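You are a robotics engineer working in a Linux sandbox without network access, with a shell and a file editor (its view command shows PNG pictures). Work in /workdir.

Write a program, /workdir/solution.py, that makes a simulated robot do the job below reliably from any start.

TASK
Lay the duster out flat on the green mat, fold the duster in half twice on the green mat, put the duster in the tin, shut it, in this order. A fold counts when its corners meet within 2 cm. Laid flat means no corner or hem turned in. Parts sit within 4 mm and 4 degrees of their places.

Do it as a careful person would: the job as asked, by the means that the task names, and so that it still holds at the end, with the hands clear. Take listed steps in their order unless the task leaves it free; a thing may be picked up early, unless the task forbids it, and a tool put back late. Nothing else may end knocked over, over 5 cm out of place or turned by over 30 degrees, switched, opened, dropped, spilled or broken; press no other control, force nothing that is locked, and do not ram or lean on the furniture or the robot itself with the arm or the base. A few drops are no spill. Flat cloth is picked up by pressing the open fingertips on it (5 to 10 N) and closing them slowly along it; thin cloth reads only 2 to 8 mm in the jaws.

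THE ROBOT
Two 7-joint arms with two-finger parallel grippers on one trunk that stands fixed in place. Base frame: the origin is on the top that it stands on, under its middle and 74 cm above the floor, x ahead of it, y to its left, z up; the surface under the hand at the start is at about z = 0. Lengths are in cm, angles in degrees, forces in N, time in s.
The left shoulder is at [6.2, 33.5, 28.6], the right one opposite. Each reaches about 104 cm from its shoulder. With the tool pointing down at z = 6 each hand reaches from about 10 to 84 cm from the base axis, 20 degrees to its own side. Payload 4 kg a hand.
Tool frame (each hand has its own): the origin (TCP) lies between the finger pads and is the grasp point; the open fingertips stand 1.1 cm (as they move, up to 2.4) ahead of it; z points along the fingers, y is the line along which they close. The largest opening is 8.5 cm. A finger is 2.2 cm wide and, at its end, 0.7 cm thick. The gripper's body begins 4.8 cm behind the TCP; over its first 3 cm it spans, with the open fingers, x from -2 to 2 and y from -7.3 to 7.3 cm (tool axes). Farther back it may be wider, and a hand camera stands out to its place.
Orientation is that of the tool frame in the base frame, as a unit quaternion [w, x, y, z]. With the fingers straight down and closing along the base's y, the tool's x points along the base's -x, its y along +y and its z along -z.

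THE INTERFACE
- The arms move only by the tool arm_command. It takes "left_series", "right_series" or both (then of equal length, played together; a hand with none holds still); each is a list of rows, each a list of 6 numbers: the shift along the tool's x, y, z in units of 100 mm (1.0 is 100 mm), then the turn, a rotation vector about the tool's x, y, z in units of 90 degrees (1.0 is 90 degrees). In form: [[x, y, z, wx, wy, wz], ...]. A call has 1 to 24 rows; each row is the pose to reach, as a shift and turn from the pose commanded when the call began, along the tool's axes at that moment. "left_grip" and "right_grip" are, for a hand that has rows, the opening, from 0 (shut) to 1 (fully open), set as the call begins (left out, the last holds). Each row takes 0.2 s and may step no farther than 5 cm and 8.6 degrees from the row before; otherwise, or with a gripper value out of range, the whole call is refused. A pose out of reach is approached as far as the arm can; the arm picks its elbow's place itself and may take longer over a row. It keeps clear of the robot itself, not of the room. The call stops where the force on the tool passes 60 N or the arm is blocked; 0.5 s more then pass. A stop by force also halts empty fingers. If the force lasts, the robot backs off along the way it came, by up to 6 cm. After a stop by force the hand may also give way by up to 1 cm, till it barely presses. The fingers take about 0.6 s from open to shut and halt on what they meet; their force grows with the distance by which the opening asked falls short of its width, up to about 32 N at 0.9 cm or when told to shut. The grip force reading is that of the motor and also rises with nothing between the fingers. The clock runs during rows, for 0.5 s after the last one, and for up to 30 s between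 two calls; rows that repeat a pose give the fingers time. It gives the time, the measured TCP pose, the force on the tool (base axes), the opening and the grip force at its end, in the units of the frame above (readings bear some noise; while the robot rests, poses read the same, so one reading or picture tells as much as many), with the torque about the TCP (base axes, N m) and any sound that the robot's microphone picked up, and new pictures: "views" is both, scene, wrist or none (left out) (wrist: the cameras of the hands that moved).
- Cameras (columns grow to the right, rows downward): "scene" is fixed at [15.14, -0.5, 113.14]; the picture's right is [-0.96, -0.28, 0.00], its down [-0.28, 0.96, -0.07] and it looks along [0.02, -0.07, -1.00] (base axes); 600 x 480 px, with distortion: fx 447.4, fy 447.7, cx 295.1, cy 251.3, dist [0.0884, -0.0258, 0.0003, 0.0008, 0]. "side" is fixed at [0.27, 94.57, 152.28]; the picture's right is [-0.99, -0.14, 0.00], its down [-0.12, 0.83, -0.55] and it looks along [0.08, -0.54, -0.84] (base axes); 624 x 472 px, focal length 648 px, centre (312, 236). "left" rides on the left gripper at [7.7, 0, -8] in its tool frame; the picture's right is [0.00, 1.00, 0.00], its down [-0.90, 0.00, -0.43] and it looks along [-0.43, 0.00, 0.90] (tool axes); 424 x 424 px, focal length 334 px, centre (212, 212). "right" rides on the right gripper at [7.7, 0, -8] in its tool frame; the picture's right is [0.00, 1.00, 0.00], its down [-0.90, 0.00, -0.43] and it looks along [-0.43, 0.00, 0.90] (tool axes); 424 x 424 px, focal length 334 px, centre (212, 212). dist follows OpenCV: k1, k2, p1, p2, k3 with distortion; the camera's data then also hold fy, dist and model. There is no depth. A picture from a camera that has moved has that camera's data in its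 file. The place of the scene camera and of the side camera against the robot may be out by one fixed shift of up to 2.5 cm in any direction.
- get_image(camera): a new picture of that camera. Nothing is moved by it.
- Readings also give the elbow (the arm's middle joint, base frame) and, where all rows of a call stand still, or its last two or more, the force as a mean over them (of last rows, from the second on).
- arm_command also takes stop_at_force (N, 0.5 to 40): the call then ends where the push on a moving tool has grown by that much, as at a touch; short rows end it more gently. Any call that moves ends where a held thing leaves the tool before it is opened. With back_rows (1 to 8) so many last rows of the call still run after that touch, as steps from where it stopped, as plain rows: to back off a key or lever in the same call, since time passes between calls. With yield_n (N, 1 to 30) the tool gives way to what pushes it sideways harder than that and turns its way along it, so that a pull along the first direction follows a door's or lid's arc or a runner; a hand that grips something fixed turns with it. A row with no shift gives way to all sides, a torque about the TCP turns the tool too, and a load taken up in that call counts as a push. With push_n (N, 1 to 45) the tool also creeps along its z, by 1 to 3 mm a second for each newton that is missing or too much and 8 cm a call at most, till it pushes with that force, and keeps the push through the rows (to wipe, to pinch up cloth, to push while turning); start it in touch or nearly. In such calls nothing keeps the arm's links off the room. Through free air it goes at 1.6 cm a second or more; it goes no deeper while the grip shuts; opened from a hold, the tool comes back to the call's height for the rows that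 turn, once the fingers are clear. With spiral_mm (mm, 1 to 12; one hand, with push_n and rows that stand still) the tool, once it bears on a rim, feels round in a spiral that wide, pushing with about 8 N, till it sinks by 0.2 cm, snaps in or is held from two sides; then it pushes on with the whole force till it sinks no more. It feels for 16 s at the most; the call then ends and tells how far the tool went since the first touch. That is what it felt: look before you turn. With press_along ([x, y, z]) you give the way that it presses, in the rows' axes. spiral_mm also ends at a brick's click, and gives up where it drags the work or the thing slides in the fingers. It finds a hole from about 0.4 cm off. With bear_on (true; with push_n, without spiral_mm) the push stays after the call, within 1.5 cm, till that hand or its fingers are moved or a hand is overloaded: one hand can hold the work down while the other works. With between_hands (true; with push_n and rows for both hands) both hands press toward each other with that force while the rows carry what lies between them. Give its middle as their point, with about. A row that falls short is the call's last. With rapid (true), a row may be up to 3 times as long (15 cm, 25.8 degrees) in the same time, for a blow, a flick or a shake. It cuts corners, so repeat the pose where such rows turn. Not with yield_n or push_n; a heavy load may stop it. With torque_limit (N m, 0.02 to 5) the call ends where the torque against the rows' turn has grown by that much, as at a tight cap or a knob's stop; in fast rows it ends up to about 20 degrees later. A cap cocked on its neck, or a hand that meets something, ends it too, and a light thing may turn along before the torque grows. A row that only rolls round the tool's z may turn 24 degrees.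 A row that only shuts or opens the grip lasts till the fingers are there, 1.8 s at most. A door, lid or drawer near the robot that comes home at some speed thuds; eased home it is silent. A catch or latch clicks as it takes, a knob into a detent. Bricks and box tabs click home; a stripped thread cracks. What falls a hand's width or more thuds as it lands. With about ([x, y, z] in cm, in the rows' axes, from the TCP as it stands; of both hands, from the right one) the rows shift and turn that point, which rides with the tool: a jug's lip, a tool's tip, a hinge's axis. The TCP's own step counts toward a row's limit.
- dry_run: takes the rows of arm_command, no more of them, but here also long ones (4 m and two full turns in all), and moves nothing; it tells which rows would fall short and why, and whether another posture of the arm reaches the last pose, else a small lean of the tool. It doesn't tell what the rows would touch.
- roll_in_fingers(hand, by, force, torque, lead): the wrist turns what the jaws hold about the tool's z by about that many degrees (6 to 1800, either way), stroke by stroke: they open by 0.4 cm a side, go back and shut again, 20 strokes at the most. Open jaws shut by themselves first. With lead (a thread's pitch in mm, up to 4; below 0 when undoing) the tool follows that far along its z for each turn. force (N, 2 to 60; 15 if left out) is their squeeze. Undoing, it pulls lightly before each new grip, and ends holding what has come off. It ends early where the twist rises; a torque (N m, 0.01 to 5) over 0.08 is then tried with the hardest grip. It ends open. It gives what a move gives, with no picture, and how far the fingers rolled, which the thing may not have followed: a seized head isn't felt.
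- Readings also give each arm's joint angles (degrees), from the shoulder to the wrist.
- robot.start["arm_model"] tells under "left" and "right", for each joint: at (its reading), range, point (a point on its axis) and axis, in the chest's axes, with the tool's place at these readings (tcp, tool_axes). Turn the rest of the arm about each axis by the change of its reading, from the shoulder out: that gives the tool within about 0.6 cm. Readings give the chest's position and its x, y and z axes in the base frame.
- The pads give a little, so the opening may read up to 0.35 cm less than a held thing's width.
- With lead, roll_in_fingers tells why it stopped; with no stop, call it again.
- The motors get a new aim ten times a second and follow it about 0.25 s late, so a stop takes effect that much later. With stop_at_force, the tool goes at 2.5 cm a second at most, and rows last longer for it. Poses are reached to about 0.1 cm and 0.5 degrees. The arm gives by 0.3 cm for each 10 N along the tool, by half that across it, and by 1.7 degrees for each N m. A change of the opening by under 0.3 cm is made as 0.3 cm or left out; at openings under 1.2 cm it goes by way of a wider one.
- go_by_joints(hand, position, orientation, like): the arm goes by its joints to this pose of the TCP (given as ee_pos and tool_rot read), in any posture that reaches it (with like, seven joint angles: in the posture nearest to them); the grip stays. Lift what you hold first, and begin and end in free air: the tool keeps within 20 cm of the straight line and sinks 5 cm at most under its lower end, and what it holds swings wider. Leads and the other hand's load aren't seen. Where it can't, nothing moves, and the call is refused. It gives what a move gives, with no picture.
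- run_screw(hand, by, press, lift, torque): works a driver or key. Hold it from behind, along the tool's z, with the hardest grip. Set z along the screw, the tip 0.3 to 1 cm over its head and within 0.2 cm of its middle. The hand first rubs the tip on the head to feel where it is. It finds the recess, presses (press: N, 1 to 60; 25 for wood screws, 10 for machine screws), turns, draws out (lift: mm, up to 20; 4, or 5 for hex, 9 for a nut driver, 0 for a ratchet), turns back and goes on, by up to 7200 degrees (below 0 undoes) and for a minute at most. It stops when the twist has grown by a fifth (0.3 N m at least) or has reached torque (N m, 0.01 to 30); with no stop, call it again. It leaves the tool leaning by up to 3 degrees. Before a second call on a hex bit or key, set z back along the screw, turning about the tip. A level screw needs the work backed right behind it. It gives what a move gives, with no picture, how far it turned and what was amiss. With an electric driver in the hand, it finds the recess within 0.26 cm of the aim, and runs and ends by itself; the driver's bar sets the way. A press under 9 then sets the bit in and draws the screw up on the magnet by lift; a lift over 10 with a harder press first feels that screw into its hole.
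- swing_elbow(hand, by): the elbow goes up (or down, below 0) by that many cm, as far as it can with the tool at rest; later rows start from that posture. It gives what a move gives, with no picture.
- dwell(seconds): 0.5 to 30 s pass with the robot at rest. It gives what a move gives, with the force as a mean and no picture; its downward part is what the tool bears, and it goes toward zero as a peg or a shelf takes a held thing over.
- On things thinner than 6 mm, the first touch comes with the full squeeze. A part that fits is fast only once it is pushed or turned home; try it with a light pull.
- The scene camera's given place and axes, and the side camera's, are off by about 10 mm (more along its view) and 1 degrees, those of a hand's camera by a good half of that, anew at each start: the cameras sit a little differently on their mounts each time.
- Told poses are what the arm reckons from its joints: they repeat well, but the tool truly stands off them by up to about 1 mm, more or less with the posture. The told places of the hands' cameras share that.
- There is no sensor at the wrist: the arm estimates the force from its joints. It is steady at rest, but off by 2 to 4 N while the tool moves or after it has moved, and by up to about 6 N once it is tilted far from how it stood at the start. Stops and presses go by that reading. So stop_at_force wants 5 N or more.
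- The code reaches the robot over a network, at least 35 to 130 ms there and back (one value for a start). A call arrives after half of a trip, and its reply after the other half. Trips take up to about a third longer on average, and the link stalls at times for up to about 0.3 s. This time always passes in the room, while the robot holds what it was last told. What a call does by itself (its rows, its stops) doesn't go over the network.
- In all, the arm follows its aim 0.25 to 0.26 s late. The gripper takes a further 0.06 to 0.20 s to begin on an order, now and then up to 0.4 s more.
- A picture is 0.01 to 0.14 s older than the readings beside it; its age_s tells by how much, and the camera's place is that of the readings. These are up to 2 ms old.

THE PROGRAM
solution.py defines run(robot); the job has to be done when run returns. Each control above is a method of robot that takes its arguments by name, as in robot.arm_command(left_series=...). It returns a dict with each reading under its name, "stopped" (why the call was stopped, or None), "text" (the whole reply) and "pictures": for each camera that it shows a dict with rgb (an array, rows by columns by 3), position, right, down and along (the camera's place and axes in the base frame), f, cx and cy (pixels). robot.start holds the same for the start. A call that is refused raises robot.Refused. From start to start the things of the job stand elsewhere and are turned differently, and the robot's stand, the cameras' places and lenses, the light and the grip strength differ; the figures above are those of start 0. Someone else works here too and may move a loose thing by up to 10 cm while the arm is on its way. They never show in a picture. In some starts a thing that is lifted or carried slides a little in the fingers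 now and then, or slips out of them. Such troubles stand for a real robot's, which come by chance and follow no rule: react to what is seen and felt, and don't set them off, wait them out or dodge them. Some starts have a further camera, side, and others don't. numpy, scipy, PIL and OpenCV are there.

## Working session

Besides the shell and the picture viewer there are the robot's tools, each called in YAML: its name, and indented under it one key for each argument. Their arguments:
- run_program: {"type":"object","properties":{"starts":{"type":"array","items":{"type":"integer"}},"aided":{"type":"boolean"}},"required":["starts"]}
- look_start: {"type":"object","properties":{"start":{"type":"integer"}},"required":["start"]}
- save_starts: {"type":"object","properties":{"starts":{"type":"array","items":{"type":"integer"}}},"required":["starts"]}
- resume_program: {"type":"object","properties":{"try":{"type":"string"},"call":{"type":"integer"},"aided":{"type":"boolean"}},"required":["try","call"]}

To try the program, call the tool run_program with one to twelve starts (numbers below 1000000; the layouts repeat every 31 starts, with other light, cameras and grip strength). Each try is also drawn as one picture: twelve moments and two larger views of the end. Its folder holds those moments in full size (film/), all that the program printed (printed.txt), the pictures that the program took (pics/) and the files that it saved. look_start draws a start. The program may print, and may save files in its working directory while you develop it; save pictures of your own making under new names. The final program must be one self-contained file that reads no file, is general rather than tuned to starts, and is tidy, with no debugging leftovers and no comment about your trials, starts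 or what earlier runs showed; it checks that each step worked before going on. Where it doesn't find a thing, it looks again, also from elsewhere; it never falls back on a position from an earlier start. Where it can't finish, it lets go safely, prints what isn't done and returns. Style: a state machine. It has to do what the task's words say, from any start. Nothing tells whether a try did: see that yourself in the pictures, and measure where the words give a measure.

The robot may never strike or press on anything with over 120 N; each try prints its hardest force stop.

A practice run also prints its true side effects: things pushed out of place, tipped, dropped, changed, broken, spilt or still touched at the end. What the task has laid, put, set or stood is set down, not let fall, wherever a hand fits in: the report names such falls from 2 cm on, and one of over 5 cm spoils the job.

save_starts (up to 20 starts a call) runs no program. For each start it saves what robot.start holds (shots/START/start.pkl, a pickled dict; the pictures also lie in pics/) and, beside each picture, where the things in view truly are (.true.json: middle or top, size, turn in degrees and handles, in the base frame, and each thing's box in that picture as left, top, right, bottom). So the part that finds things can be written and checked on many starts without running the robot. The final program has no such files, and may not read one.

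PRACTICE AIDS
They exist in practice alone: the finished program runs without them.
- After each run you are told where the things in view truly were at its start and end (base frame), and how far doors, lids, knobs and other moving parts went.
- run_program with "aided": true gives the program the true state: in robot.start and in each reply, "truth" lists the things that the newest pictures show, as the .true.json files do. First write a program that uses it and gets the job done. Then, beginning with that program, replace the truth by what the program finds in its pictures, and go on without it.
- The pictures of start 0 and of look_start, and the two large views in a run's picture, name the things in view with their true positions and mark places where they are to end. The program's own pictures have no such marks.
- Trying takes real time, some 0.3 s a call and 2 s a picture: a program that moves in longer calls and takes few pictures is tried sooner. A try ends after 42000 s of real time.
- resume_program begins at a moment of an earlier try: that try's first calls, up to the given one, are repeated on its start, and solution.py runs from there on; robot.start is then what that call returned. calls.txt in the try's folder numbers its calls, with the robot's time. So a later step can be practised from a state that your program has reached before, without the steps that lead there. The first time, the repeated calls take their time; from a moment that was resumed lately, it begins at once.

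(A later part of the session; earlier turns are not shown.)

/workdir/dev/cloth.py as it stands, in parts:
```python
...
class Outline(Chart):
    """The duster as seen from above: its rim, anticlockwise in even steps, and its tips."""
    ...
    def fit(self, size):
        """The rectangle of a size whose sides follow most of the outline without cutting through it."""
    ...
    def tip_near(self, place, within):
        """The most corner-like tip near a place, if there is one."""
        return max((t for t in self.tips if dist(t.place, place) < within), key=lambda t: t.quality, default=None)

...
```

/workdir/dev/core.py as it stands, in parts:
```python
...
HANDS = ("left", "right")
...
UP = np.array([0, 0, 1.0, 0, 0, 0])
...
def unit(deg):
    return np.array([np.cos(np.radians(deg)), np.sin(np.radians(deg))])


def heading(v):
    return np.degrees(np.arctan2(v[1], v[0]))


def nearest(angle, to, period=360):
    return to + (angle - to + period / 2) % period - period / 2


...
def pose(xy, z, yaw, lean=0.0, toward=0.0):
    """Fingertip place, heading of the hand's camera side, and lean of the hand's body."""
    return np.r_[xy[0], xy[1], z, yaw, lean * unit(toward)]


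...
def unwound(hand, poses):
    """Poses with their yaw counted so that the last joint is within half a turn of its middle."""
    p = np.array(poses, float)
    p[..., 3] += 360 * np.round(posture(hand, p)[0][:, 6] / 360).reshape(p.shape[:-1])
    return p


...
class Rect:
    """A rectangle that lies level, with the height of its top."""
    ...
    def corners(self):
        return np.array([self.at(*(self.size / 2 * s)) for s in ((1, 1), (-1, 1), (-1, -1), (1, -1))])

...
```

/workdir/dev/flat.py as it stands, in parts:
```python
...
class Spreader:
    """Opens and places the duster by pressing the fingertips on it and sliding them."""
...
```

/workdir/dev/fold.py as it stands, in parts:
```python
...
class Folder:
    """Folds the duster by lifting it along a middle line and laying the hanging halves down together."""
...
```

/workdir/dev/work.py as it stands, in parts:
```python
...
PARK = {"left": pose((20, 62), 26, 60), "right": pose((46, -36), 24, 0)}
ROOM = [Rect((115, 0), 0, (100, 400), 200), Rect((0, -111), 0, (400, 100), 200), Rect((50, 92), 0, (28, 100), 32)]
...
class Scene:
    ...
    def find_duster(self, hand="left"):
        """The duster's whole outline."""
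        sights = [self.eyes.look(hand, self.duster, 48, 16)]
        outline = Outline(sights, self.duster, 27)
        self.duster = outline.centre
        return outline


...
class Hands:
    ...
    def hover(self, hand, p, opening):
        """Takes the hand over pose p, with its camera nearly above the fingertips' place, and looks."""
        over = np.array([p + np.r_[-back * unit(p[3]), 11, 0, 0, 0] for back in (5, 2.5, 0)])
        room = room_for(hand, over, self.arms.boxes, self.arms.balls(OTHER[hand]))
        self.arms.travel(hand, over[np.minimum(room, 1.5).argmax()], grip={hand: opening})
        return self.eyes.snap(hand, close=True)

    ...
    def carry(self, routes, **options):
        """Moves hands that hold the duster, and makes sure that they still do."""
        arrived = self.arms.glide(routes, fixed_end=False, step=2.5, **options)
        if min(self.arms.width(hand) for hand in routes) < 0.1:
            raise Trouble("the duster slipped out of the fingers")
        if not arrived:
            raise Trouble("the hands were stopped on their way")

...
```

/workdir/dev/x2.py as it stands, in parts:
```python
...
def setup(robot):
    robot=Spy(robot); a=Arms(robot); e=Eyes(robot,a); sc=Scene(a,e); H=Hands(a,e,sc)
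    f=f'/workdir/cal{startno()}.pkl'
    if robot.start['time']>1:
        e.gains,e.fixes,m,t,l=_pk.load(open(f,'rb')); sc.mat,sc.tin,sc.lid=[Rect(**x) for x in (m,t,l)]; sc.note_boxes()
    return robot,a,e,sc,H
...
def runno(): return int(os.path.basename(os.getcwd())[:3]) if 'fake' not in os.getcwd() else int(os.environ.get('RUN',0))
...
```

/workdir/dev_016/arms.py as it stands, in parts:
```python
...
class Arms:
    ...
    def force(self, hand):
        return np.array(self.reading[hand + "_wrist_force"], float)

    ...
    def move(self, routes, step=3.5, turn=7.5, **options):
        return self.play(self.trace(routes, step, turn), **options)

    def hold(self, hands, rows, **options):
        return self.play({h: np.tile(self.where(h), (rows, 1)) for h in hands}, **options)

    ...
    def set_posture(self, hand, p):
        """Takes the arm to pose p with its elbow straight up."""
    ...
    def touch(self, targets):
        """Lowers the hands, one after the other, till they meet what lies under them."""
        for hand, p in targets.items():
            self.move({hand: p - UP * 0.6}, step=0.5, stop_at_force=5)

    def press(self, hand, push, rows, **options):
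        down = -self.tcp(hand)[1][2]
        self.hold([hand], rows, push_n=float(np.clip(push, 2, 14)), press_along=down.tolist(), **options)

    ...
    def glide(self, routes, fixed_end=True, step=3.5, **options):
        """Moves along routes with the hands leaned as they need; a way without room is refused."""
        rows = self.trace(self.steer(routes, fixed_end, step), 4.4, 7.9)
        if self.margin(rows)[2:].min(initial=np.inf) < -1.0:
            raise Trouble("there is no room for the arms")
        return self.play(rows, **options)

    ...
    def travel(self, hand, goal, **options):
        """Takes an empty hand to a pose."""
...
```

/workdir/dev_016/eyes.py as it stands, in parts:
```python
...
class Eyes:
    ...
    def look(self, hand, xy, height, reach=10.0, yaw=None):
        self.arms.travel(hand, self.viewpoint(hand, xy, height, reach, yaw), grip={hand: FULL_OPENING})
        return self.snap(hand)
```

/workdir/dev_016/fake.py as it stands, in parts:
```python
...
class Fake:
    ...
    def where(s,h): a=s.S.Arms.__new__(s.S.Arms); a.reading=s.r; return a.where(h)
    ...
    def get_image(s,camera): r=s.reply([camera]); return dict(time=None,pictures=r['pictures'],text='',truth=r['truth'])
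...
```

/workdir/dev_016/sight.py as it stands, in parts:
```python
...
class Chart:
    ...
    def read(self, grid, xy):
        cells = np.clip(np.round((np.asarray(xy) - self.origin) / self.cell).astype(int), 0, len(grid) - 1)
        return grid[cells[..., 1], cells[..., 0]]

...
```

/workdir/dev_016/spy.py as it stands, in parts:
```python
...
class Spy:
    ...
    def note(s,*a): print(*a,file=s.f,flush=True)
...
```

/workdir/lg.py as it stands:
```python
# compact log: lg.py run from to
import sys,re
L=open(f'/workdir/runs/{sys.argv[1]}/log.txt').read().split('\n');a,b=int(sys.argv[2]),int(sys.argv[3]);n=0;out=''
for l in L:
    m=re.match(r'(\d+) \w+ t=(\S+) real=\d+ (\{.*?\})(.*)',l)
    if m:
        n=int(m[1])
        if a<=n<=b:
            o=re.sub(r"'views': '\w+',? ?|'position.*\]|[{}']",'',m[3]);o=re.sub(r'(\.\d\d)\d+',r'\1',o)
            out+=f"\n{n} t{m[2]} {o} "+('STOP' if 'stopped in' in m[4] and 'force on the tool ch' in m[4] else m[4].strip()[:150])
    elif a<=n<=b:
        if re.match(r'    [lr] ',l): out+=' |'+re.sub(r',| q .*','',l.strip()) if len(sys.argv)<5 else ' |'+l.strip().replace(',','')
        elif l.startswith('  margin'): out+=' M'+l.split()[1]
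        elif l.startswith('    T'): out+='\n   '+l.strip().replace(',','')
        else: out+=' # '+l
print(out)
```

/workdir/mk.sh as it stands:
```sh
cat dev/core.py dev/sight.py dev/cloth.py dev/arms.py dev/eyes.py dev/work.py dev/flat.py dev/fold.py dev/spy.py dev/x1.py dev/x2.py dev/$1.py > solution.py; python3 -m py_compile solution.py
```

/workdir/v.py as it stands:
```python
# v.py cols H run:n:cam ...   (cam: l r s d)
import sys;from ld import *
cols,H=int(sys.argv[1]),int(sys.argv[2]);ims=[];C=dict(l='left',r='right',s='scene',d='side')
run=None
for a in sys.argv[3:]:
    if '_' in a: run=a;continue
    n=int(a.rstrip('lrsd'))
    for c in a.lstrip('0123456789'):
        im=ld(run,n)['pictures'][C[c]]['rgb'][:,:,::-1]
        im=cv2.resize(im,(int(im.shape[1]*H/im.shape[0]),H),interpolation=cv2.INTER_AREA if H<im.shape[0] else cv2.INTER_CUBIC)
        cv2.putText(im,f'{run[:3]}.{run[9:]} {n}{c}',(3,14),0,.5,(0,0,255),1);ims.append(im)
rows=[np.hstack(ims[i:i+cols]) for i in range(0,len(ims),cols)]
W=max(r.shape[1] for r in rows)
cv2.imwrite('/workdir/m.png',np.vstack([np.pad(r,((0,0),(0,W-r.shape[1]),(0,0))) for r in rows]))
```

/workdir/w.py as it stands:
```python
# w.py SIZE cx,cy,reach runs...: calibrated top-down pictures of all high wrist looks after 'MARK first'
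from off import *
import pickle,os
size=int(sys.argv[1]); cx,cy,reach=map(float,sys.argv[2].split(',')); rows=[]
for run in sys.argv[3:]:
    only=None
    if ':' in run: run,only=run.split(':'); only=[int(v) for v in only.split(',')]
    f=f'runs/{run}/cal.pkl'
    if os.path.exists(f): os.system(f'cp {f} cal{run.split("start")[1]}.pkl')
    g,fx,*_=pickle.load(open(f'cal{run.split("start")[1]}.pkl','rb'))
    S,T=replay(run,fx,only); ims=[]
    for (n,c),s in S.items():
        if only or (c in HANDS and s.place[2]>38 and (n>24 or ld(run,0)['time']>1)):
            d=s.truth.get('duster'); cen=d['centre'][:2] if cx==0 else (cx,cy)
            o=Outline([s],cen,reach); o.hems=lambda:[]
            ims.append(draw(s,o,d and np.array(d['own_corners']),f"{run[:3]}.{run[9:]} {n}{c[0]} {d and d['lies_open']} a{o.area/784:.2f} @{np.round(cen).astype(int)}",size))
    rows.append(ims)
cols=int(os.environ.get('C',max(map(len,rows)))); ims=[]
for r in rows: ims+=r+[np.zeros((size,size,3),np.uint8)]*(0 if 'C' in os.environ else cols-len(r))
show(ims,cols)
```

View /workdir/runs/024_start35/film.png

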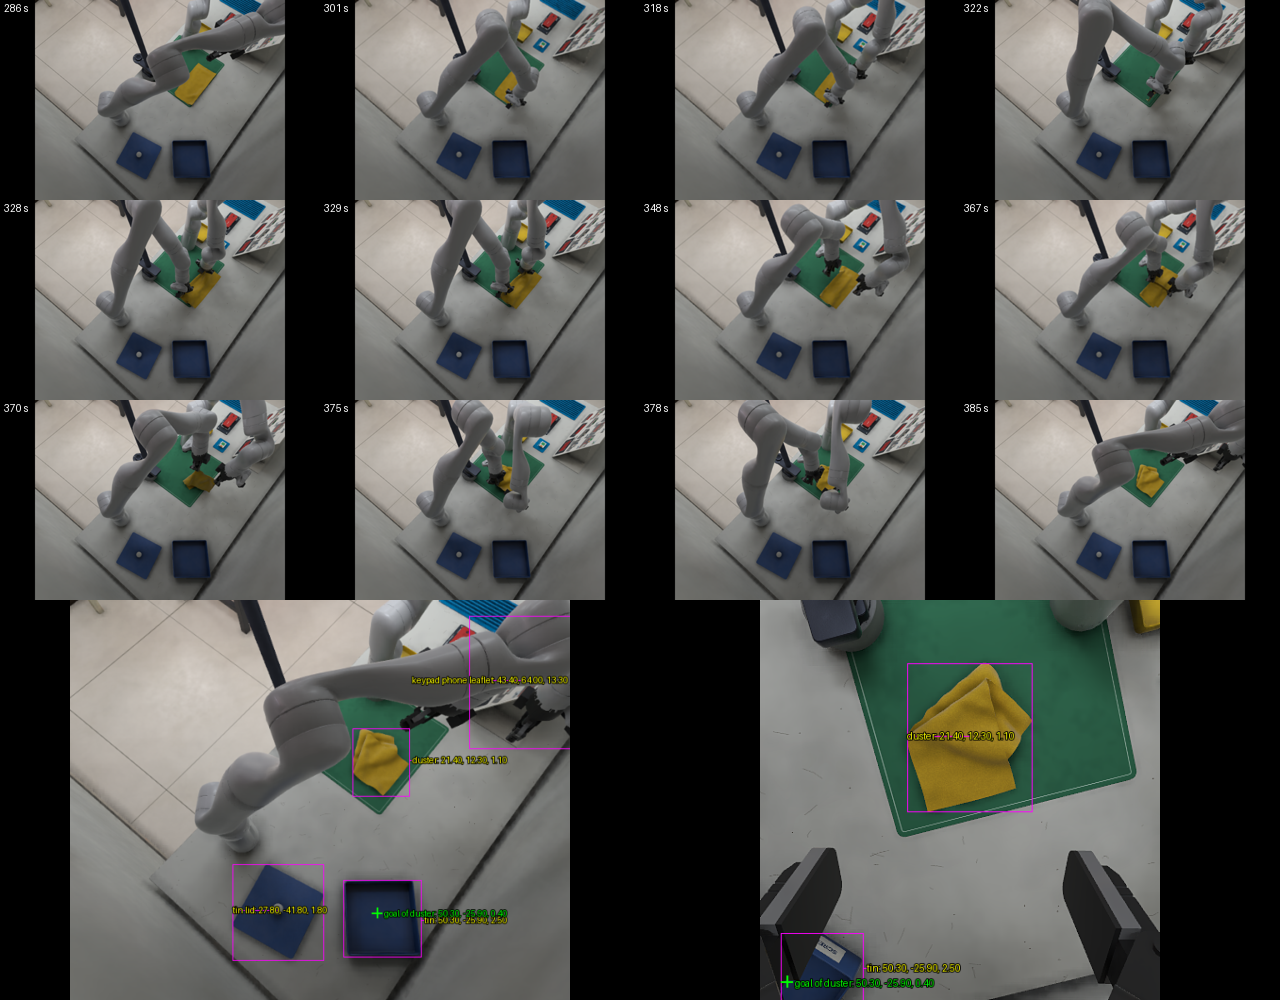

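```bash
cd /workdir && python3 -c "import mujoco" ; cat dev/fake.py | head -80; cat > dev/e13.py <<'E'
def scrape(H,hand,place,inward,d=1.4,opening=5.8,push=4,side=180,lean=2):
    a=H.arms
    p=unwound(hand,pose(place+d*unit(inward),.2,inward+side,lean,inward))
    o=Outline([H.hover(hand,p,opening)],place,9); t=o.tip_near(place,3)
    if t is not None: a.robot.note('tip',t.place.round(1),round(t.inward),round(t.quality,2)); place=t.place
    p[:2]=place+d*unit(inward)
    a.move({hand:[p+4*UP,p+UP]},step=2.5,views='wrist'); push+=np.clip(a.force(hand)[2],-1,4); a.touch({hand:p-.4*UP}); a.press(hand,push,2)
    a.press(hand,push,3,grip={hand:3},views='wrist'); a.press(hand,push,4,grip={hand:0},views='wrist')
    a.move({hand:a.where(hand)+0.6*UP},grip={hand:0},views='wrist')
    return place
def run(robot):
    robot,a,e,sc,H=setup(robot); S=Spreader(H); F=Folder(H); var=runno()-25; R='right'; L='left'
    try:
        if sc.mat is None: sc.mat=Rect((15,17),0,(36.6,37.6),.2); sc.tin=Rect((50,-26),40,18.6,5); a.set_posture(L,unwound(L,PARK[L]))
        c0=scrape(H,R,np.array([19.5,26]),-45); w=a.where(R); w[4:]=[-14,0]; w[2]+=.6; a.move({R:w})
        c1=scrape(H,L,np.array([33.5,26]),-135); 
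        st={h:a.where(h) for h in HANDS}; end={R:np.array([20.9+1,-1+1]),L:np.array([33.7-1,-1+1])}; rt={}
        for h,sg in ((R,-1),(L,1)):
            rt[h]=[np.r_[st[h][:2]+f*(end[h]-st[h][:2]),z,st[h][3],sg*12,-l] for f,z,l in ((.1,5,0),(.3,10,5),(.5,12,15),(.7,10,28),(.88,5.5,38),(1,2.2,42))]
        H.carry({h:r[:3] for h,r in rt.items()},views='both'); H.carry({h:r[3:] for h,r in rt.items()},views='both')
        a.hold(HANDS,3,grip=dict(left=2.0,right=2.0),views='both'); a.move({h:a.where(h)+[0,-3.5,0,0,0,0] for h in HANDS},step=1,views='both')
        a.glide({h:a.where(h)+[0,-2,9,0,0,0] for h in HANDS},fixed_end=False,views='both')
        a.travel(L,unwound(L,pose((48,30),20,0))); sc.duster=np.array([27,6]); o=sc.find_duster(R); robot.note('MARK folded')
        sq=o.fit((14.2,14.2)); c=min(sq.corners(),key=lambda c:c[0]+c[1]); inward=heading(sq.centre-c); tin=sc.tin
        scrape(H,R,c,inward,d=1.8,opening=6.8); p=a.where(R); y0=p[3]-inward
        H.carry({R:[p+np.r_[4*unit(inward),9,0,0,0],p+np.r_[9*unit(inward),22,0,0,0]]},views='both')
        fw=nearest(tin.yaw+45,inward+180,90); y=p[3]+fw-(inward+180); a.boxes=list(ROOM); P=lambda s,z,l:pose(tin.centre+s*unit(fw),z,y,l,fw)
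        H.carry({R:[P(-8.5,24,0)]},views='both'); a.hold([R],3)
        H.carry({R:[P(-8.5,18,0),P(-5,14,4),P(1.5,8,8),P(7.5,2.5,10)]},views='both')
        a.hold([R],4,grip=dict(right=3),views='wrist'); a.move({R:P(7.5,14,10)},views='both'); e.look(R,tin.centre,35,10)
    except Trouble as t:
        robot.note('TROUBLE',t); print(t); robot.get_image(camera='scene')
E
sh mk.sh e13; RUN=25 python3 dev/fake.py 35 26.5 12.5 0 14 27 | tail; grep -E "margin|TROUBLE" runs/fake_start35/log.txt
```

```text
# kinematic stand-in for the robot with a crude renderer, to check plans offline:  fake.py LAYOUT
import numpy as np,pickle,copy,sys,cv2,json,time
from scipy.spatial.transform import Rotation as Rot
class Fake:
    class Refused(Exception): pass
    def __init__(s,n,S,flat=None):
        s.S=S; start=pickle.load(open(f'/workdir/shots/{n}/start.pkl','rb')); T={t['name']:t for t in json.load(open(f'/workdir/shots/{n}/pics/000_scene.true.json'))['things']}
        s.pics=start['pictures']; s.r={k:v for k,v in start.items() if k not in('pictures','arm_model')}; s.r.update(stopped=None,text=''); s.t=0
        s.tin=S.Rect(T['tin']['centre'],T['tin']['yaw'],18.6,5); s.lid=S.Rect(T['tin lid']['centre'],T['tin lid']['yaw'],18.8,1.5)
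        c=np.array(T['duster']['own_corners'])[:,:2]; d=c[3]-c[2]; d/=np.linalg.norm(d); n_=np.array([d[1],-d[0]]); m=(c[2]+c[3])/2
        s.poly=np.array([c[2],c[2]+6*(d+n_),m+7*n_,c[3]+6*(n_-d),c[3],c[3]-6*(n_+d),m-8*n_,c[2]+6*(d-n_)]); s.own=[6,7,0,4]
        if flat: s.poly=S.Rect(flat[:2],flat[2],flat[3:5]).corners(); s.own=[0,1,2,3]
        s.held={}; s.start=s.reply(['scene','left','right'])
    def picture(s,c):
        S=s.S; p=dict(s.pics[c])
        if c in S.HANDS:
            P,R=s.tcp(c); p.update(position=(P+R@[7.7,0,-8]).tolist(),right=R[:,1].tolist(),down=(R@[-.9026,0,-.4305]).tolist(),along=(R@[-.4305,0,.9026]).tolist())
        p.pop('dist',None); H,W=p['rgb'].shape[:2]; v,u=np.indices((H,W)); A=np.array([p['right'],p['down'],p['along']])
        ray=np.dstack([(u-p['cx'])/p['f'],(v-p['cy'])/p.get('fy',p['f']),np.ones((H,W))])@A; o=np.array(p['position'])
        g=lambda z:o[:2]+ray[...,:2]*((z-o[2])/np.minimum(ray[...,2:],-1e-3))
        im=np.full((H,W,3),150,np.uint8); im[S.Rect((15,17),0,(36.6,37.6)).outside(g(.2))<0]=(40,100,65)
        for z in(0,2.5,5): im[s.tin.outside(g(z))<0]=(30,50,105)
        G=np.zeros((1200,1200),np.uint8); cv2.fillPoly(G,[np.int32((s.poly+60)*10)],1); q=np.clip((g(.3)+60)*10+.5,0,1199).astype(int); im[G[q[...,1],q[...,0]]>0]=(170,130,20)
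        for z in(s.lid.top-1.5,s.lid.top): im[s.lid.outside(g(z))<0]=(30,50,105)
        im[np.linalg.norm(g(s.lid.top+1.2)-s.lid.centre,axis=-1)<1.4]=160
        p['rgb']=im; return p
    def tcp(s,h): w,x,y,z=s.r[h+'_tool_rot']; return np.array(s.r[h+'_ee_pos']),Rot.from_quat([x,y,z,w]).as_matrix()
    def where(s,h): a=s.S.Arms.__new__(s.S.Arms); a.reading=s.r; return a.where(h)
    def reply(s,cams):
        s.r['time']=round(s.t,1)
        return dict(copy.deepcopy(s.r),pictures={c:s.picture(c) for c in cams},truth=[dict(name='duster',centre=s.poly.mean(0).tolist(),own_corners=np.c_[s.poly[s.own],[.3]*4].round(1).tolist(),top_z=1,lies_open=.5)] if cams else [])
    def _set(s,h,p,R):
        S=s.S; x,y,z,w=Rot.from_matrix(R).as_quat(); s.r[h+'_ee_pos']=p.round(2).tolist(); s.r[h+'_tool_rot']=[w,x,y,z]
        q,e,_=S.posture(h,s.where(h)); s.r[h+'_joint angles']=(q[0]*S.MIRROR[h]).tolist(); s.r[h+'_elbow']=e[0].tolist()
    def arm_command(s,**k):
        S=s.S; hs=[h for h in S.HANDS if h+'_series' in k]; old={h:s.where(h) for h in hs}
        for h in hs:
            rows=np.array(k[h+'_series']); p,R=s.tcp(h); z=np.vstack([np.zeros(6),rows]); m=3 if k.get('rapid') else 1
            Q=Rot.from_rotvec(z[:,3:]*90,degrees=True); w=old[h]
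            if len(rows)>24 or np.linalg.norm(np.diff(z[:,:3],axis=0),axis=1).max()>.5*m or np.degrees((Q[:-1].inv()*Q[1:]).magnitude()).max()>8.6*m: raise s.Refused('step')
            if h+'_grip' in k:
                s.r[h+'_grip_width']=k[h+'_grip']*8.5
                if k[h+'_grip']>.05: s.held.pop(h,None)
                elif h not in s.held:
                    if w[2]<1 and cv2.pointPolygonTest(np.float32(s.poly),tuple(map(float,w[:2])),True)>-.5: s.held[h]='poly'
                    elif np.linalg.norm(w[:2]-s.lid.centre)<1.5: s.held[h]='lid'
                    elif abs(s.tin.outside(w[:2]))<1.5: s.held[h]='tin'
                if h in s.held: s.r[h+'_grip_width']=dict(poly=.22,tin=.4,lid=2.5)[s.held[h]]
            for r in rows: s._set(h,p+R@r[:3]*10,R@Rot.from_rotvec(r[3:]*90,degrees=True).as_matrix())
            if 'stop_at_force' in k and s.where(h)[2]<.3: p,R=s.tcp(h); s._set(h,p+[0,0,.3-s.where(h)[2]],R)
        cloth=[h for h in s.held if s.held[h]=='poly']
        if len(cloth)==2 and len(hs)==2:
            a,b=s.where('left'),s.where('right'); m=(a+b)[:2]/2; d=(a-b)[:2]/S.dist(a[:2],b[:2]); n=np.array([d[1],-d[0]]); mv=m-(old['left']+old['right'])[:2]/2
            if abs(mv@n)>2: s.dirn=n*np.sign(mv@n)
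            if max(a[2],b[2])>10: s.high=max(a[2],b[2],getattr(s,'high',0))
            if a[2]<3 and getattr(s,'high',0):
                if s.high>24: r=S.Rect(m-12.3*s.dirn,S.heading(d),28)
                else: r=S.Rect(m-(6.5 if S.dist(a[:2],b[:2])>17 else 6)*s.dirn,S.heading(d),(28 if S.dist(a[:2],b[:2])>17 else 14,14))
                s.poly=r.corners(); s.own=[0,1,2,3]; s.high=0
        else:
            for h in hs:
                if h in s.held:
                    w=s.where(h); t=np.radians(w[3]-old[h][3]); R=np.array([[np.cos(t),np.sin(t)],[-np.sin(t),np.cos(t)]])
                    if s.held[h]=='poly':
                        if len(cloth)==1: s.poly=(s.poly-old[h][:2])@(R if len(s.poly)==4 else np.eye(2))+w[:2]
                    else:
                        b=getattr(s,s.held[h]); b.centre=(b.centre-old[h][:2])@R+w[:2]; b.yaw+=np.degrees(t)
                        if s.held[h]=='lid': b.top+=w[2]-old[h][2]
        s.t+=len(rows)*.2+.6; v=k.get('views','none')
        return s.reply((hs if v in('wrist','both') else [])+(['scene'] if v in('scene','both') else []))
    def go_by_joints(s,hand,position,orientation,like):
        w,x,y,z=orientation; s.r[hand+'_joint angles']=like; s._set(hand,np.array(position),Rot.from_quat([x,y,z,w]).as_matrix()); return s.reply([])
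    def dwell(s,seconds): s.t+=seconds; return s.reply([])
    def get_image(s,camera): r=s.reply([camera]); return dict(time=None,pictures=r['pictures'],text='',truth=r['truth'])
if __name__=='__main__':
    import os; sys.path.insert(0,'/workdir'); import solution as S
    n=int(sys.argv[1]); d=f'/workdir/runs/fake_start{n}'; os.system(f'rm -rf {d}; mkdir -p {d}'); os.chdir(d)
    f=Fake(n%31,S,[float(v) for v in sys.argv[2:]]); t=time.process_time(); S.run(f); print('sim',round(f.t),'cpu',round(time.process_time()-t))
sim 75 cpu 7
  margin 5.6 at 0 of 44 {'right': [24.0, 21.0, 11.0, 135.0, 1.0, -1.0]}
  margin -0.6 at 2 of 3 {'right': [20.0, 25.0, 2.0, 135.0, -14.0, 0.0]}
  margin 2.6 at 10 of 12 {'left': [29.0, 21.0, 11.0, 45.0, -1.0, -1.0]}
  margin -0.1 at 5 of 6 {'left': [33.0, 25.0, 1.0, 45.0, -1.0, -1.0]}
  margin -0.6 at 4 of 5 {'left': [33.0, 25.0, -1.0, 45.0, -1.0, -1.0]}
  margin -0.3 at 0 of 2 {'left': [33.0, 25.0, 0.0, 45.0, -1.0, -1.0]}
  margin -0.3 at 0 of 3 {'left': [33.0, 25.0, 0.0, 45.0, -1.0, -1.0]}
  margin -0.3 at 0 of 4 {'left': [33.0, 25.0, 0.0, 45.0, -1.0, -1.0]}
  margin -0.1 at 0 of 1 {'left': [33.0, 25.0, 1.0, 45.0, -1.0, -1.0]}
  margin 0.2 at 0 of 11 {'right': [21.0, 13.0, 12.0, 135.0, -12.0, -15.0], 'left': [33.0, 13.0, 12.0, 45.0, 12.0, -15.0]}
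  margin 2.3 at 7 of 8 {'right': [22.0, 0.0, 2.0, 135.0, -20.0, -10.0], 'left': [33.0, 0.0, 2.0, 45.0, 12.0, -42.0]}
  margin -2.0 at 3 of 4 {'left': [33.0, -4.0, 2.0, 45.0, 12.0, -42.0], 'right': [22.0, -3.0, 2.0, 135.0, -20.0, -10.0]}
  margin 4.9 at 11 of 12 {'left': [48.0, 30.0, 20.0, 0.0, 0.0, 0.0]}
  margin 5.5 at 0 of 8 {'right': [30.0, 3.0, 36.0, 135.0, 14.0, -14.0]}
  margin 3.3 at 13 of 14 {'right': [25.0, 4.0, 11.0, 225.0, 1.0, 1.0]}
  margin 2.9 at 9 of 10 {'right': [28.0, 7.0, 23.0, 225.0, 1.0, 1.0]}
  margin 2.9 at 5 of 15 {'right': [51.0, -18.0, 24.0, 225.0, -32.0, 8.0]}
  margin 2.4 at 6 of 18 {'right': [49.0, -33.0, 2.0, 245.0, -17.0, 14.0]}
  margin -36.0 at 4 of 5 {'right': [49.0, -33.0, 14.0, 265.0, -1.0, -10.0]}
  margin -35.7 at 0 of 1 {'right': [49.0, -33.0, 16.0, 265.0, -1.0, -10.0]}
```

```bash
cd /workdir && python3 - <<'E'
s=open('dev/e13.py').read()
s=s.replace("w[4:]=[-14,0]","w[4:]=[-14,-10]")
s=s.replace("a.move({h:a.where(h)+[0,-3.5,0,0,0,0] for h in HANDS},step=1,views='both')","a.glide({h:a.where(h)+[0,-3.5,0,0,0,0] for h in HANDS},fixed_end=False,step=1,views='both')")
s=s.replace("fw=nearest(tin.yaw+45,inward+180,90); y=p[3]+fw-(inward+180)","fw=nearest(tin.yaw+45,10,90); y=unwound(R,pose(tin.centre,10,p[3]+fw-(inward+180)))[3]")
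s=s.replace("scrape(H,R,c,inward,d=1.8,opening=6.8)","scrape(H,R,c,inward,d=1.8,opening=6.8,side=0)")
s=s.replace("a.move({R:P(7.5,14,10)},views='both')","a.move({R:a.where(R)+12*UP},views='both')")
open('dev/e13.py','w').write(s)
E
sh mk.sh e13; RUN=25 python3 dev/fake.py 35 26.5 12.5 0 14 27 | tail; grep -E "margin|TROUBLE" runs/fake_start35/log.txt
```

```text
sim 76 cpu 6
  margin 5.6 at 0 of 44 {'right': [24.0, 21.0, 11.0, 135.0, 1.0, -1.0]}
  margin 0.1 at 2 of 3 {'right': [20.0, 25.0, 2.0, 135.0, -14.0, -10.0]}
  margin 2.4 at 10 of 12 {'left': [29.0, 21.0, 11.0, 45.0, -1.0, -1.0]}
  margin 0.5 at 4 of 5 {'left': [33.0, 25.0, -1.0, 45.0, -1.0, -1.0]}
  margin 0.4 at 0 of 12 {'right': [21.0, 13.0, 12.0, 135.0, -12.0, -15.0], 'left': [33.0, 12.0, 12.0, 45.0, 12.0, -15.0]}
  margin 2.3 at 7 of 8 {'right': [22.0, 0.0, 2.0, 135.0, -20.0, -10.0], 'left': [33.0, 0.0, 2.0, 45.0, 12.0, -42.0]}
  margin 4.9 at 11 of 12 {'left': [48.0, 30.0, 20.0, 0.0, 0.0, 0.0]}
  margin 5.5 at 0 of 8 {'right': [30.0, 3.0, 36.0, 135.0, 14.0, -14.0]}
  margin 7.2 at 13 of 14 {'right': [18.0, -3.0, 11.0, 45.0, 1.0, 1.0]}
  margin 6.9 at 0 of 10 {'right': [28.0, 7.0, 23.0, 45.0, 1.0, 1.0]}
  margin 3.4 at 17 of 18 {'right': [42.0, -25.0, 24.0, 175.0, 0.0, 0.0]}
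  margin 2.1 at 13 of 14 {'right': [57.0, -27.0, 2.0, 175.0, -6.0, 7.0]}
  margin 2.5 at 0 of 12 {'right': [51.0, -30.0, 23.0, 105.0, 5.0, -19.0]}
```

resume_program:
  try: "017_start35"
  call: 121
  aided: true

```text
start 35: the program ran to its end; ended at 378 s after 42 calls; force stops 0; side effects: none; picture: runs/025_start35/film.png
truly, at the start (base frame, cm): duster middle [9.5, -15.5, 1.7], its own corners [[5.4, -13.0, 0.1], [11.1, -24.6, 0.6], [14.1, -25.8, 0.5], [13.3, -2.4, 0.1]], 39% lying open; green mat top [15.0, 17.0, 0.2], turned -90.0 degrees; tin top [41.3, -15.0, 0.4], turned -140.0 degrees; tin middle [41.3, -15.0, 2.5], turned -140.0 degrees; tin lid middle [27.8, -41.8, 1.8], turned -78.0 degrees
truly, at the end (base frame, cm): duster middle [45.8, -24.5, 2.5], its own corners [[42.0, -16.5, 1.1], [43.5, -17.6, 0.3], [57.4, -27.5, 1.5], [58.7, -26.2, 0.5]], 27% lying open; green mat top [15.0, 17.0, 0.2], turned -90.0 degrees; tin top [50.3, -25.9, 0.4], turned -140.0 degrees; tin middle [50.3, -25.9, 2.5], turned -140.0 degrees; tin lid middle [27.8, -41.8, 1.8], turned -78.0 degrees; new screen middle [24.0, 46.5, 1.3], turned -90.0 degrees; screen rest middle [23.5, 46.5, 0.6], turned -90.0 degrees; keypad phone leaflet middle [43.4, 64.0, 13.3], turned -90.0 degrees
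```

```bash
cd /workdir; python3 lg.py 025_start35 1 70
```

```text
1 t289.3 right_grip: 0.68  |r [24.13 21.38 13.5] F [-0.1 0.9 -0.5] w 5.83 0.0
2 t290.1   |r [24.13 21.37 13.54] F [0.0 0.9 -0.6] w 5.83 0.0
   T [[20.6 -0.8 1.8] [21.1 -1.2 0.3] [19.5 25.9 0.3] [19.5 26.1 0.5]] top 2.1 open 0.51 # tip [19.3 26.3] -45 0.99 M0.9
3 t291.9   |r [20.3 25.25 3.4] F [1.2 -1.6 -0.2] w 5.83 0.0
   T [[20.6 -0.8 1.8] [21.1 -1.2 0.3] [19.5 25.9 0.3] [19.5 26.1 0.5]] top 2.1 open 0.51
4 t293.7 stop_at_force: 5 STOP |r [20.37 25.27 2.19] F [0.3 -2.1 1.1] w 5.83 0.1
5 t294.7 push_n: 3.8  |r [20.38 25.29 2.19] F [0.1 -3.1 3.5] w 5.83 0.1
6 t296.5 right_grip: 0.35, push_n: 3.8  |r [20.38 25.4 2.61] F [0.0 1.0 3.8] w 2.88 0.8
   T [[20.6 -0.7 1.7] [21.1 -1.2 0.3] [19.8 26.0 0.3] [19.9 26.0 0.5]] top 2.1 open 0.49
7 t302.7 right_grip: 0.0, push_n: 3.8  |r [20.31 25.38 2.67] F [1.2 -2.2 3.9] w 0.29 13.6
   T [[20.1 0.0 1.7] [20.8 -0.8 0.3] [20.1 25.6 1.2] [19.9 25.7 0.6]] top 2.3 open 0.47
8 t303.5 right_grip: 0.0  |r [20.25 25.24 2.85] F [0.2 -1.2 -3.8] w 0.29 14.3
   T [[20.1 0.0 1.7] [20.8 -0.8 0.3] [20.1 25.5 1.4] [19.8 25.6 0.8]] top 2.5 open 0.47 M-0.1
9 t304.8  ["right hand out of reach, approached as far as the arm can: row 3 (row 3: the arm would meet the robot's body; short by 0.2 cm and 5.0 degrees)"] |r [19.87 24.97 3.28] F [0.2 -1.0 -1.3] w 0.29 14.1
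10 t309.4 hand: left,   |l [28.94 21.44 18.31] F [0.9 -0.5 1.2] w 2.48 0.0
11 t310.4 left_grip: 0.68  |l [28.88 21.41 13.44] F [-0.8 0.3 1.5] w 5.87 0.2
12 t311.2   |l [28.89 21.4 13.49] F [-0.8 0.3 1.6] w 5.87 0.0
   T [[20.1 0.0 1.7] [20.8 -0.8 0.3] [20.0 25.4 1.8] [19.8 25.5 1.2]] top 2.9 open 0.48 # tip [32.4 27.4] -126 0.99
13 t313.1   |l [31.32 26.38 3.45] F [0.8 0.5 0.6] w 5.87 0.1
   T [[20.1 0.0 1.7] [20.8 -0.8 0.3] [20.0 25.4 1.8] [19.8 25.5 1.2]] top 2.9 open 0.48 M-0.2
14 t314.7 stop_at_force: 5 STOP |l [31.44 26.39 2.21] F [0.7 0.2 2.1] w 5.87 0.7 M0.2
15 t315.7 push_n: 4.6  |l [31.45 26.37 2.17] F [1.9 1.2 4.0] w 5.87 1.4 M0.2
16 t317.3 left_grip: 0.35, push_n: 4.6  |l [31.3 26.36 2.58] F [0.6 -0.6 4.6] w 3.02 2.2
   T [[20.4 0.1 1.7] [20.8 -0.8 0.3] [20.0 25.4 1.8] [19.8 25.5 1.2]] top 2.9 open 0.47 M0.5
17 t323.5 left_grip: 0.0, push_n: 4.6  |l [31.31 26.33 2.67] F [-1.5 -1.8 6.3] w 0.36 6.0
   T [[21.2 0.3 1.8] [21.3 -0.7 0.3] [20.0 25.4 1.8] [19.9 25.5 1.2]] top 3.3 open 0.45
18 t324.3 left_grip: 0.0  |l [31.31 26.37 3.07] F [-1.6 -0.1 -0.6] w 0.32 6.0
   T [[21.3 0.3 1.8] [21.4 -0.7 0.3] [20.0 25.4 1.8] [19.9 25.5 1.2]] top 3.5 open 0.45 M0.4
19 t327.6   |l [32.51 12.56 14.18] F [-0.8 1.0 0.8] w 0.32 5.7 |r [20.58 11.99 14.13] F [2.4 -0.3 -0.6] w 0.29 13.8
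   T [[21.2 0.3 1.7] [21.4 -0.7 0.3] [20.8 12.6 12.8] [20.7 12.8 12.2]] top 13.5 open 0.24 M2.3
20 t330.4   |l [33.11 -1.47 3.83] F [-1.1 0.2 1.7] w 0.32 5.6 |r [21.03 -0.4 4.37] F [-0.3 -0.3 0.5] w 0.29 13.9
   T [[21.4 -0.7 1.1] [21.4 -0.7 0.3] [21.4 0.1 3.0] [21.4 0.3 2.3]] top 3.6 open 0.24
21 t332.0 left_grip: 0.23, right_grip: 0.23  |l [33.11 -1.47 3.82] F [-0.5 -0.4 1.9] w 2.05 0.1 |r [21.02 -0.41 4.38] F [0.0 0.2 0.2] w 1.94 0.0
   T [[21.3 -0.8 0.4] [21.4 -0.7 0.3] [21.3 0.1 2.9] [21.0 -6.2 2.3]] top 4.2 open 0.28
22 t333.6   |l [33.07 -4.95 3.78] F [0.0 -0.3 0.3] w 2.05 0.1 |r [21.04 -3.53 4.42] F [1.5 0.0 -1.5] w 1.94 0.1
   T [[21.3 -0.8 0.4] [21.4 -0.7 0.3] [21.7 -3.1 2.3] [20.7 -6.8 0.9]] top 3.1 open 0.3
23 t335.0   |l [33.13 -6.79 13.06] F [-1.4 0.3 -0.2] w 2.05 0.0 |r [21.07 -5.58 13.4] F [0.6 -0.5 -0.7] w 1.94 0.1
   T [[21.3 -0.8 0.5] [21.4 -0.7 0.3] [21.5 -5.4 0.4] [20.6 -6.8 0.9]] top 2.2 open 0.31 M4.9
24 t338.0   |l [48.07 30.01 22.39] F [-0.6 0.1 0.3] w 2.05 0.0 M5.6
25 t340.7 right_grip: 1.0  |r [30.58 2.4 37.96] F [-1.0 -1.2 -1.5] w 8.53 0.1
26 t341.5   |r [30.57 2.39 37.9] F [-1.0 -1.2 -1.5] w 8.53 0.0
   T [[21.3 -0.8 0.5] [21.4 -0.7 0.3] [21.5 -5.4 0.4] [20.6 -6.8 0.9]] top 2.2 open 0.31 # MARK folded M6.2
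27 t345.0 right_grip: 0.79  |r [18.03 -6.54 13.42] F [0.4 -1.3 -0.8] w 6.84 0.1
28 t345.8   |r [18.05 -6.54 13.53] F [0.1 -0.4 0.3] w 6.84 0.0
   T [[21.3 -0.8 0.5] [21.4 -0.7 0.3] [21.5 -5.4 0.4] [20.6 -6.8 0.9]] top 2.2 open 0.31 # tip [20.7 -6.9] 46 0.88
29 t347.6   |r [22.01 -5.46 3.41] F [0.6 -1.6 0.2] w 6.84 0.0
   T [[21.3 -0.8 0.5] [21.4 -0.7 0.3] [21.5 -5.4 0.4] [20.6 -6.8 0.9]] top 2.2 open 0.31
30 t349.3 stop_at_force: 5 STOP |r [22.03 -5.58 1.76] F [1.2 -0.8 1.5] w 6.84 0.1
31 t350.3 push_n: 4.2  |r [22.02 -5.57 1.73] F [-0.1 -0.7 4.4] w 6.88 1.2
32 t352.0 right_grip: 0.35, push_n: 4.2  |r [22.15 -5.45 2.4] F [1.8 -1.1 4.2] w 2.99 1.0
   T [[21.3 -0.7 0.8] [21.4 -0.7 0.3] [22.1 -4.9 0.6] [21.1 -6.4 1.3]] top 2.2 open 0.3
33 t358.2 right_grip: 0.0, push_n: 4.2  |r [22.08 -5.45 2.44] F [1.5 -2.8 6.3] w 0.36 11.2
   T [[21.4 -0.6 1.2] [21.4 -0.7 0.3] [22.6 -4.9 0.6] [21.3 -6.2 1.0]] top 3.0 open 0.28
34 t359.0 right_grip: 0.0  |r [22.01 -5.54 2.78] F [0.0 -1.1 -2.1] w 0.36 11.2
   T [[21.5 -0.5 1.5] [21.4 -0.7 0.3] [22.5 -5.0 0.9] [21.2 -6.3 1.3]] top 3.3 open 0.28 M6.5
35 t361.8   |r [28.2 0.99 24.81] F [0.9 0.4 -1.3] w 0.36 10.9
   T [[22.9 -2.6 2.2] [21.7 -1.5 1.4] [28.7 1.6 23.0] [27.4 0.2 23.4]] top 24.5 open 0.11 M3.4
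36 t366.1   |r [41.87 -25.06 26.34] F [0.4 -0.7 -0.9] w 0.36 10.7
   T [[43.0 -17.3 2.8] [44.2 -18.5 2.2] [41.2 -25.0 24.6] [43.0 -25.2 24.4]] top 26.0 open 0.1
37 t367.4   |r [41.83 -25.0 26.38] F [-0.2 -0.6 -0.6] w 0.36 10.7 M2.7
38 t371.1   |r [57.4 -25.84 4.64] F [0.9 -1.0 -3.2] w 0.36 10.8
   T [[42.0 -16.5 1.1] [43.5 -17.6 0.3] [57.2 -26.0 2.8] [59.0 -26.2 3.1]] top 7.0 open 0.26
39 t372.8 right_grip: 0.35  |r [57.35 -25.89 4.59] F [1.3 -0.7 -2.3] w 3.02 0.0
   T [[42.0 -16.5 1.1] [43.5 -17.6 0.3] [56.6 -26.5 3.2] [58.0 -25.6 0.8]] top 6.9 open 0.26
40 t374.2   |r [57.24 -25.93 16.63] F [0.5 -0.8 -1.4] w 3.02 0.0
   T [[42.0 -16.5 1.1] [43.5 -17.6 0.3] [57.4 -27.5 1.5] [58.7 -26.2 0.5]] top 6.9 open 0.27 M3.8
41 t377.3 right_grip: 1.0  |r [51.69 -30.45 24.82] F [1.3 -0.8 -1.6] w 8.53 0.0
42 t378.1   |r [51.69 -30.43 24.87] F [1.1 -0.4 -1.0] w 8.53 0.0
   T [[42.0 -16.5 1.1] [43.5 -17.6 0.3] [57.4 -27.5 1.5] [58.7 -26.2 0.5]] top 6.9 open 0.27 # 
```

```bash
cd /workdir && python3 v.py 4 330 025_start35 3r 6r 7r 16l 17l 19rl 20rl 21rl 26r
```

```text
(no output)
```

View /workdir/m.png

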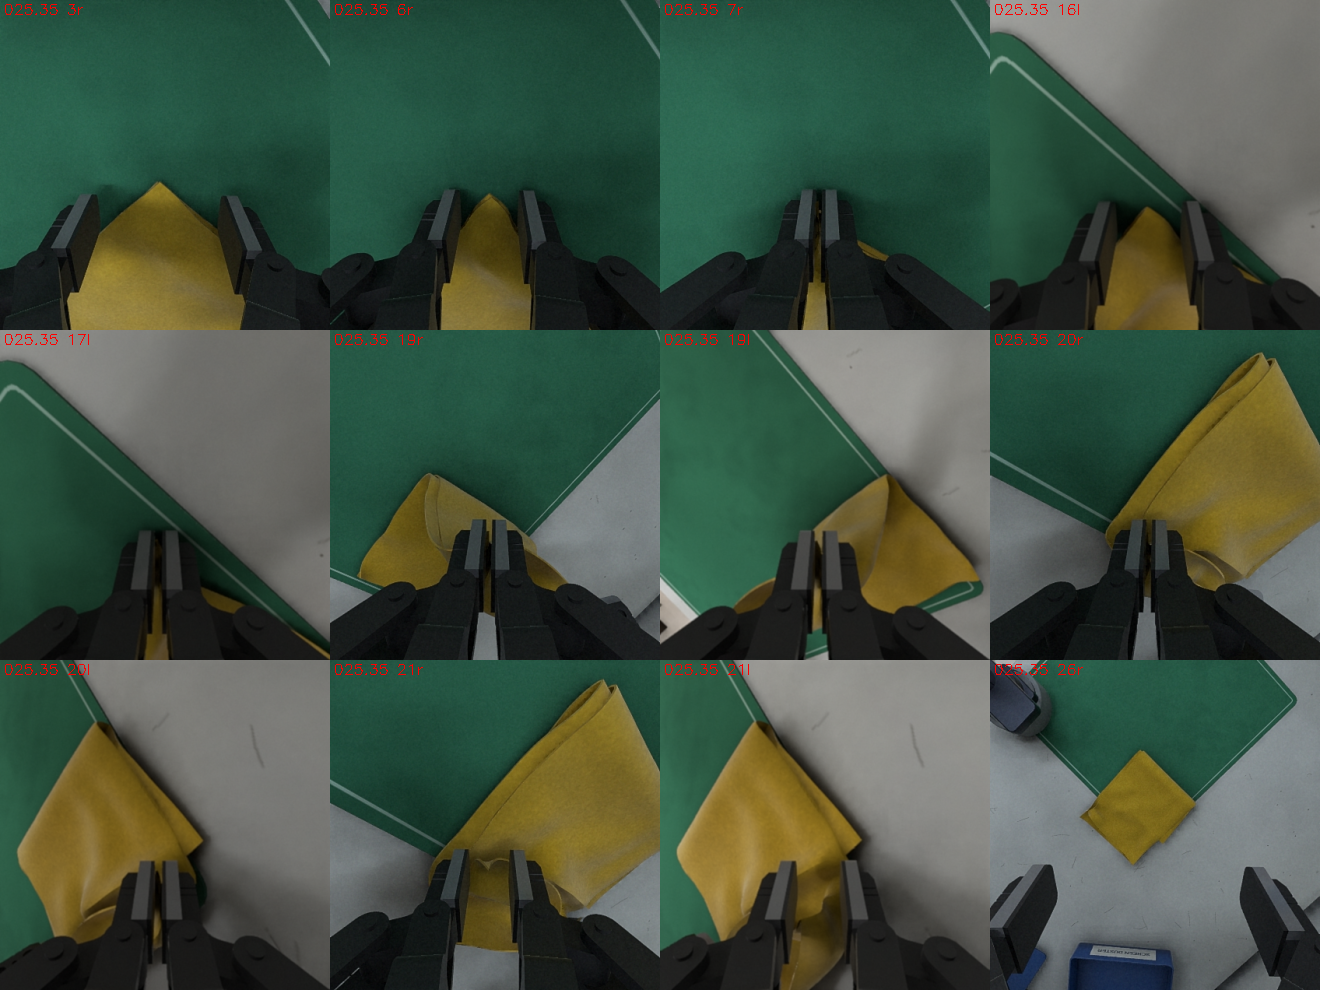

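```bash
cd /workdir && C=3 python3 w.py 440 27,4,14 025_start35:26 && cp m.png m0.png && python3 v.py 3 440 025_start35 35r 37r 38r 42r 2>&1 | tail -1; python3 v.py 3 440 025_start35 35r 38r 42r; python3 -c "
import cv2,numpy as np
a,b=cv2.imread('m0.png'),cv2.imread('m.png');cv2.imwrite('m.png',np.hstack([a[:,:440],b]))"
```

```text
FileNotFoundError: [Errno 2] No such file or directory: '/workdir/runs/025_start35/r037.pkl'
```

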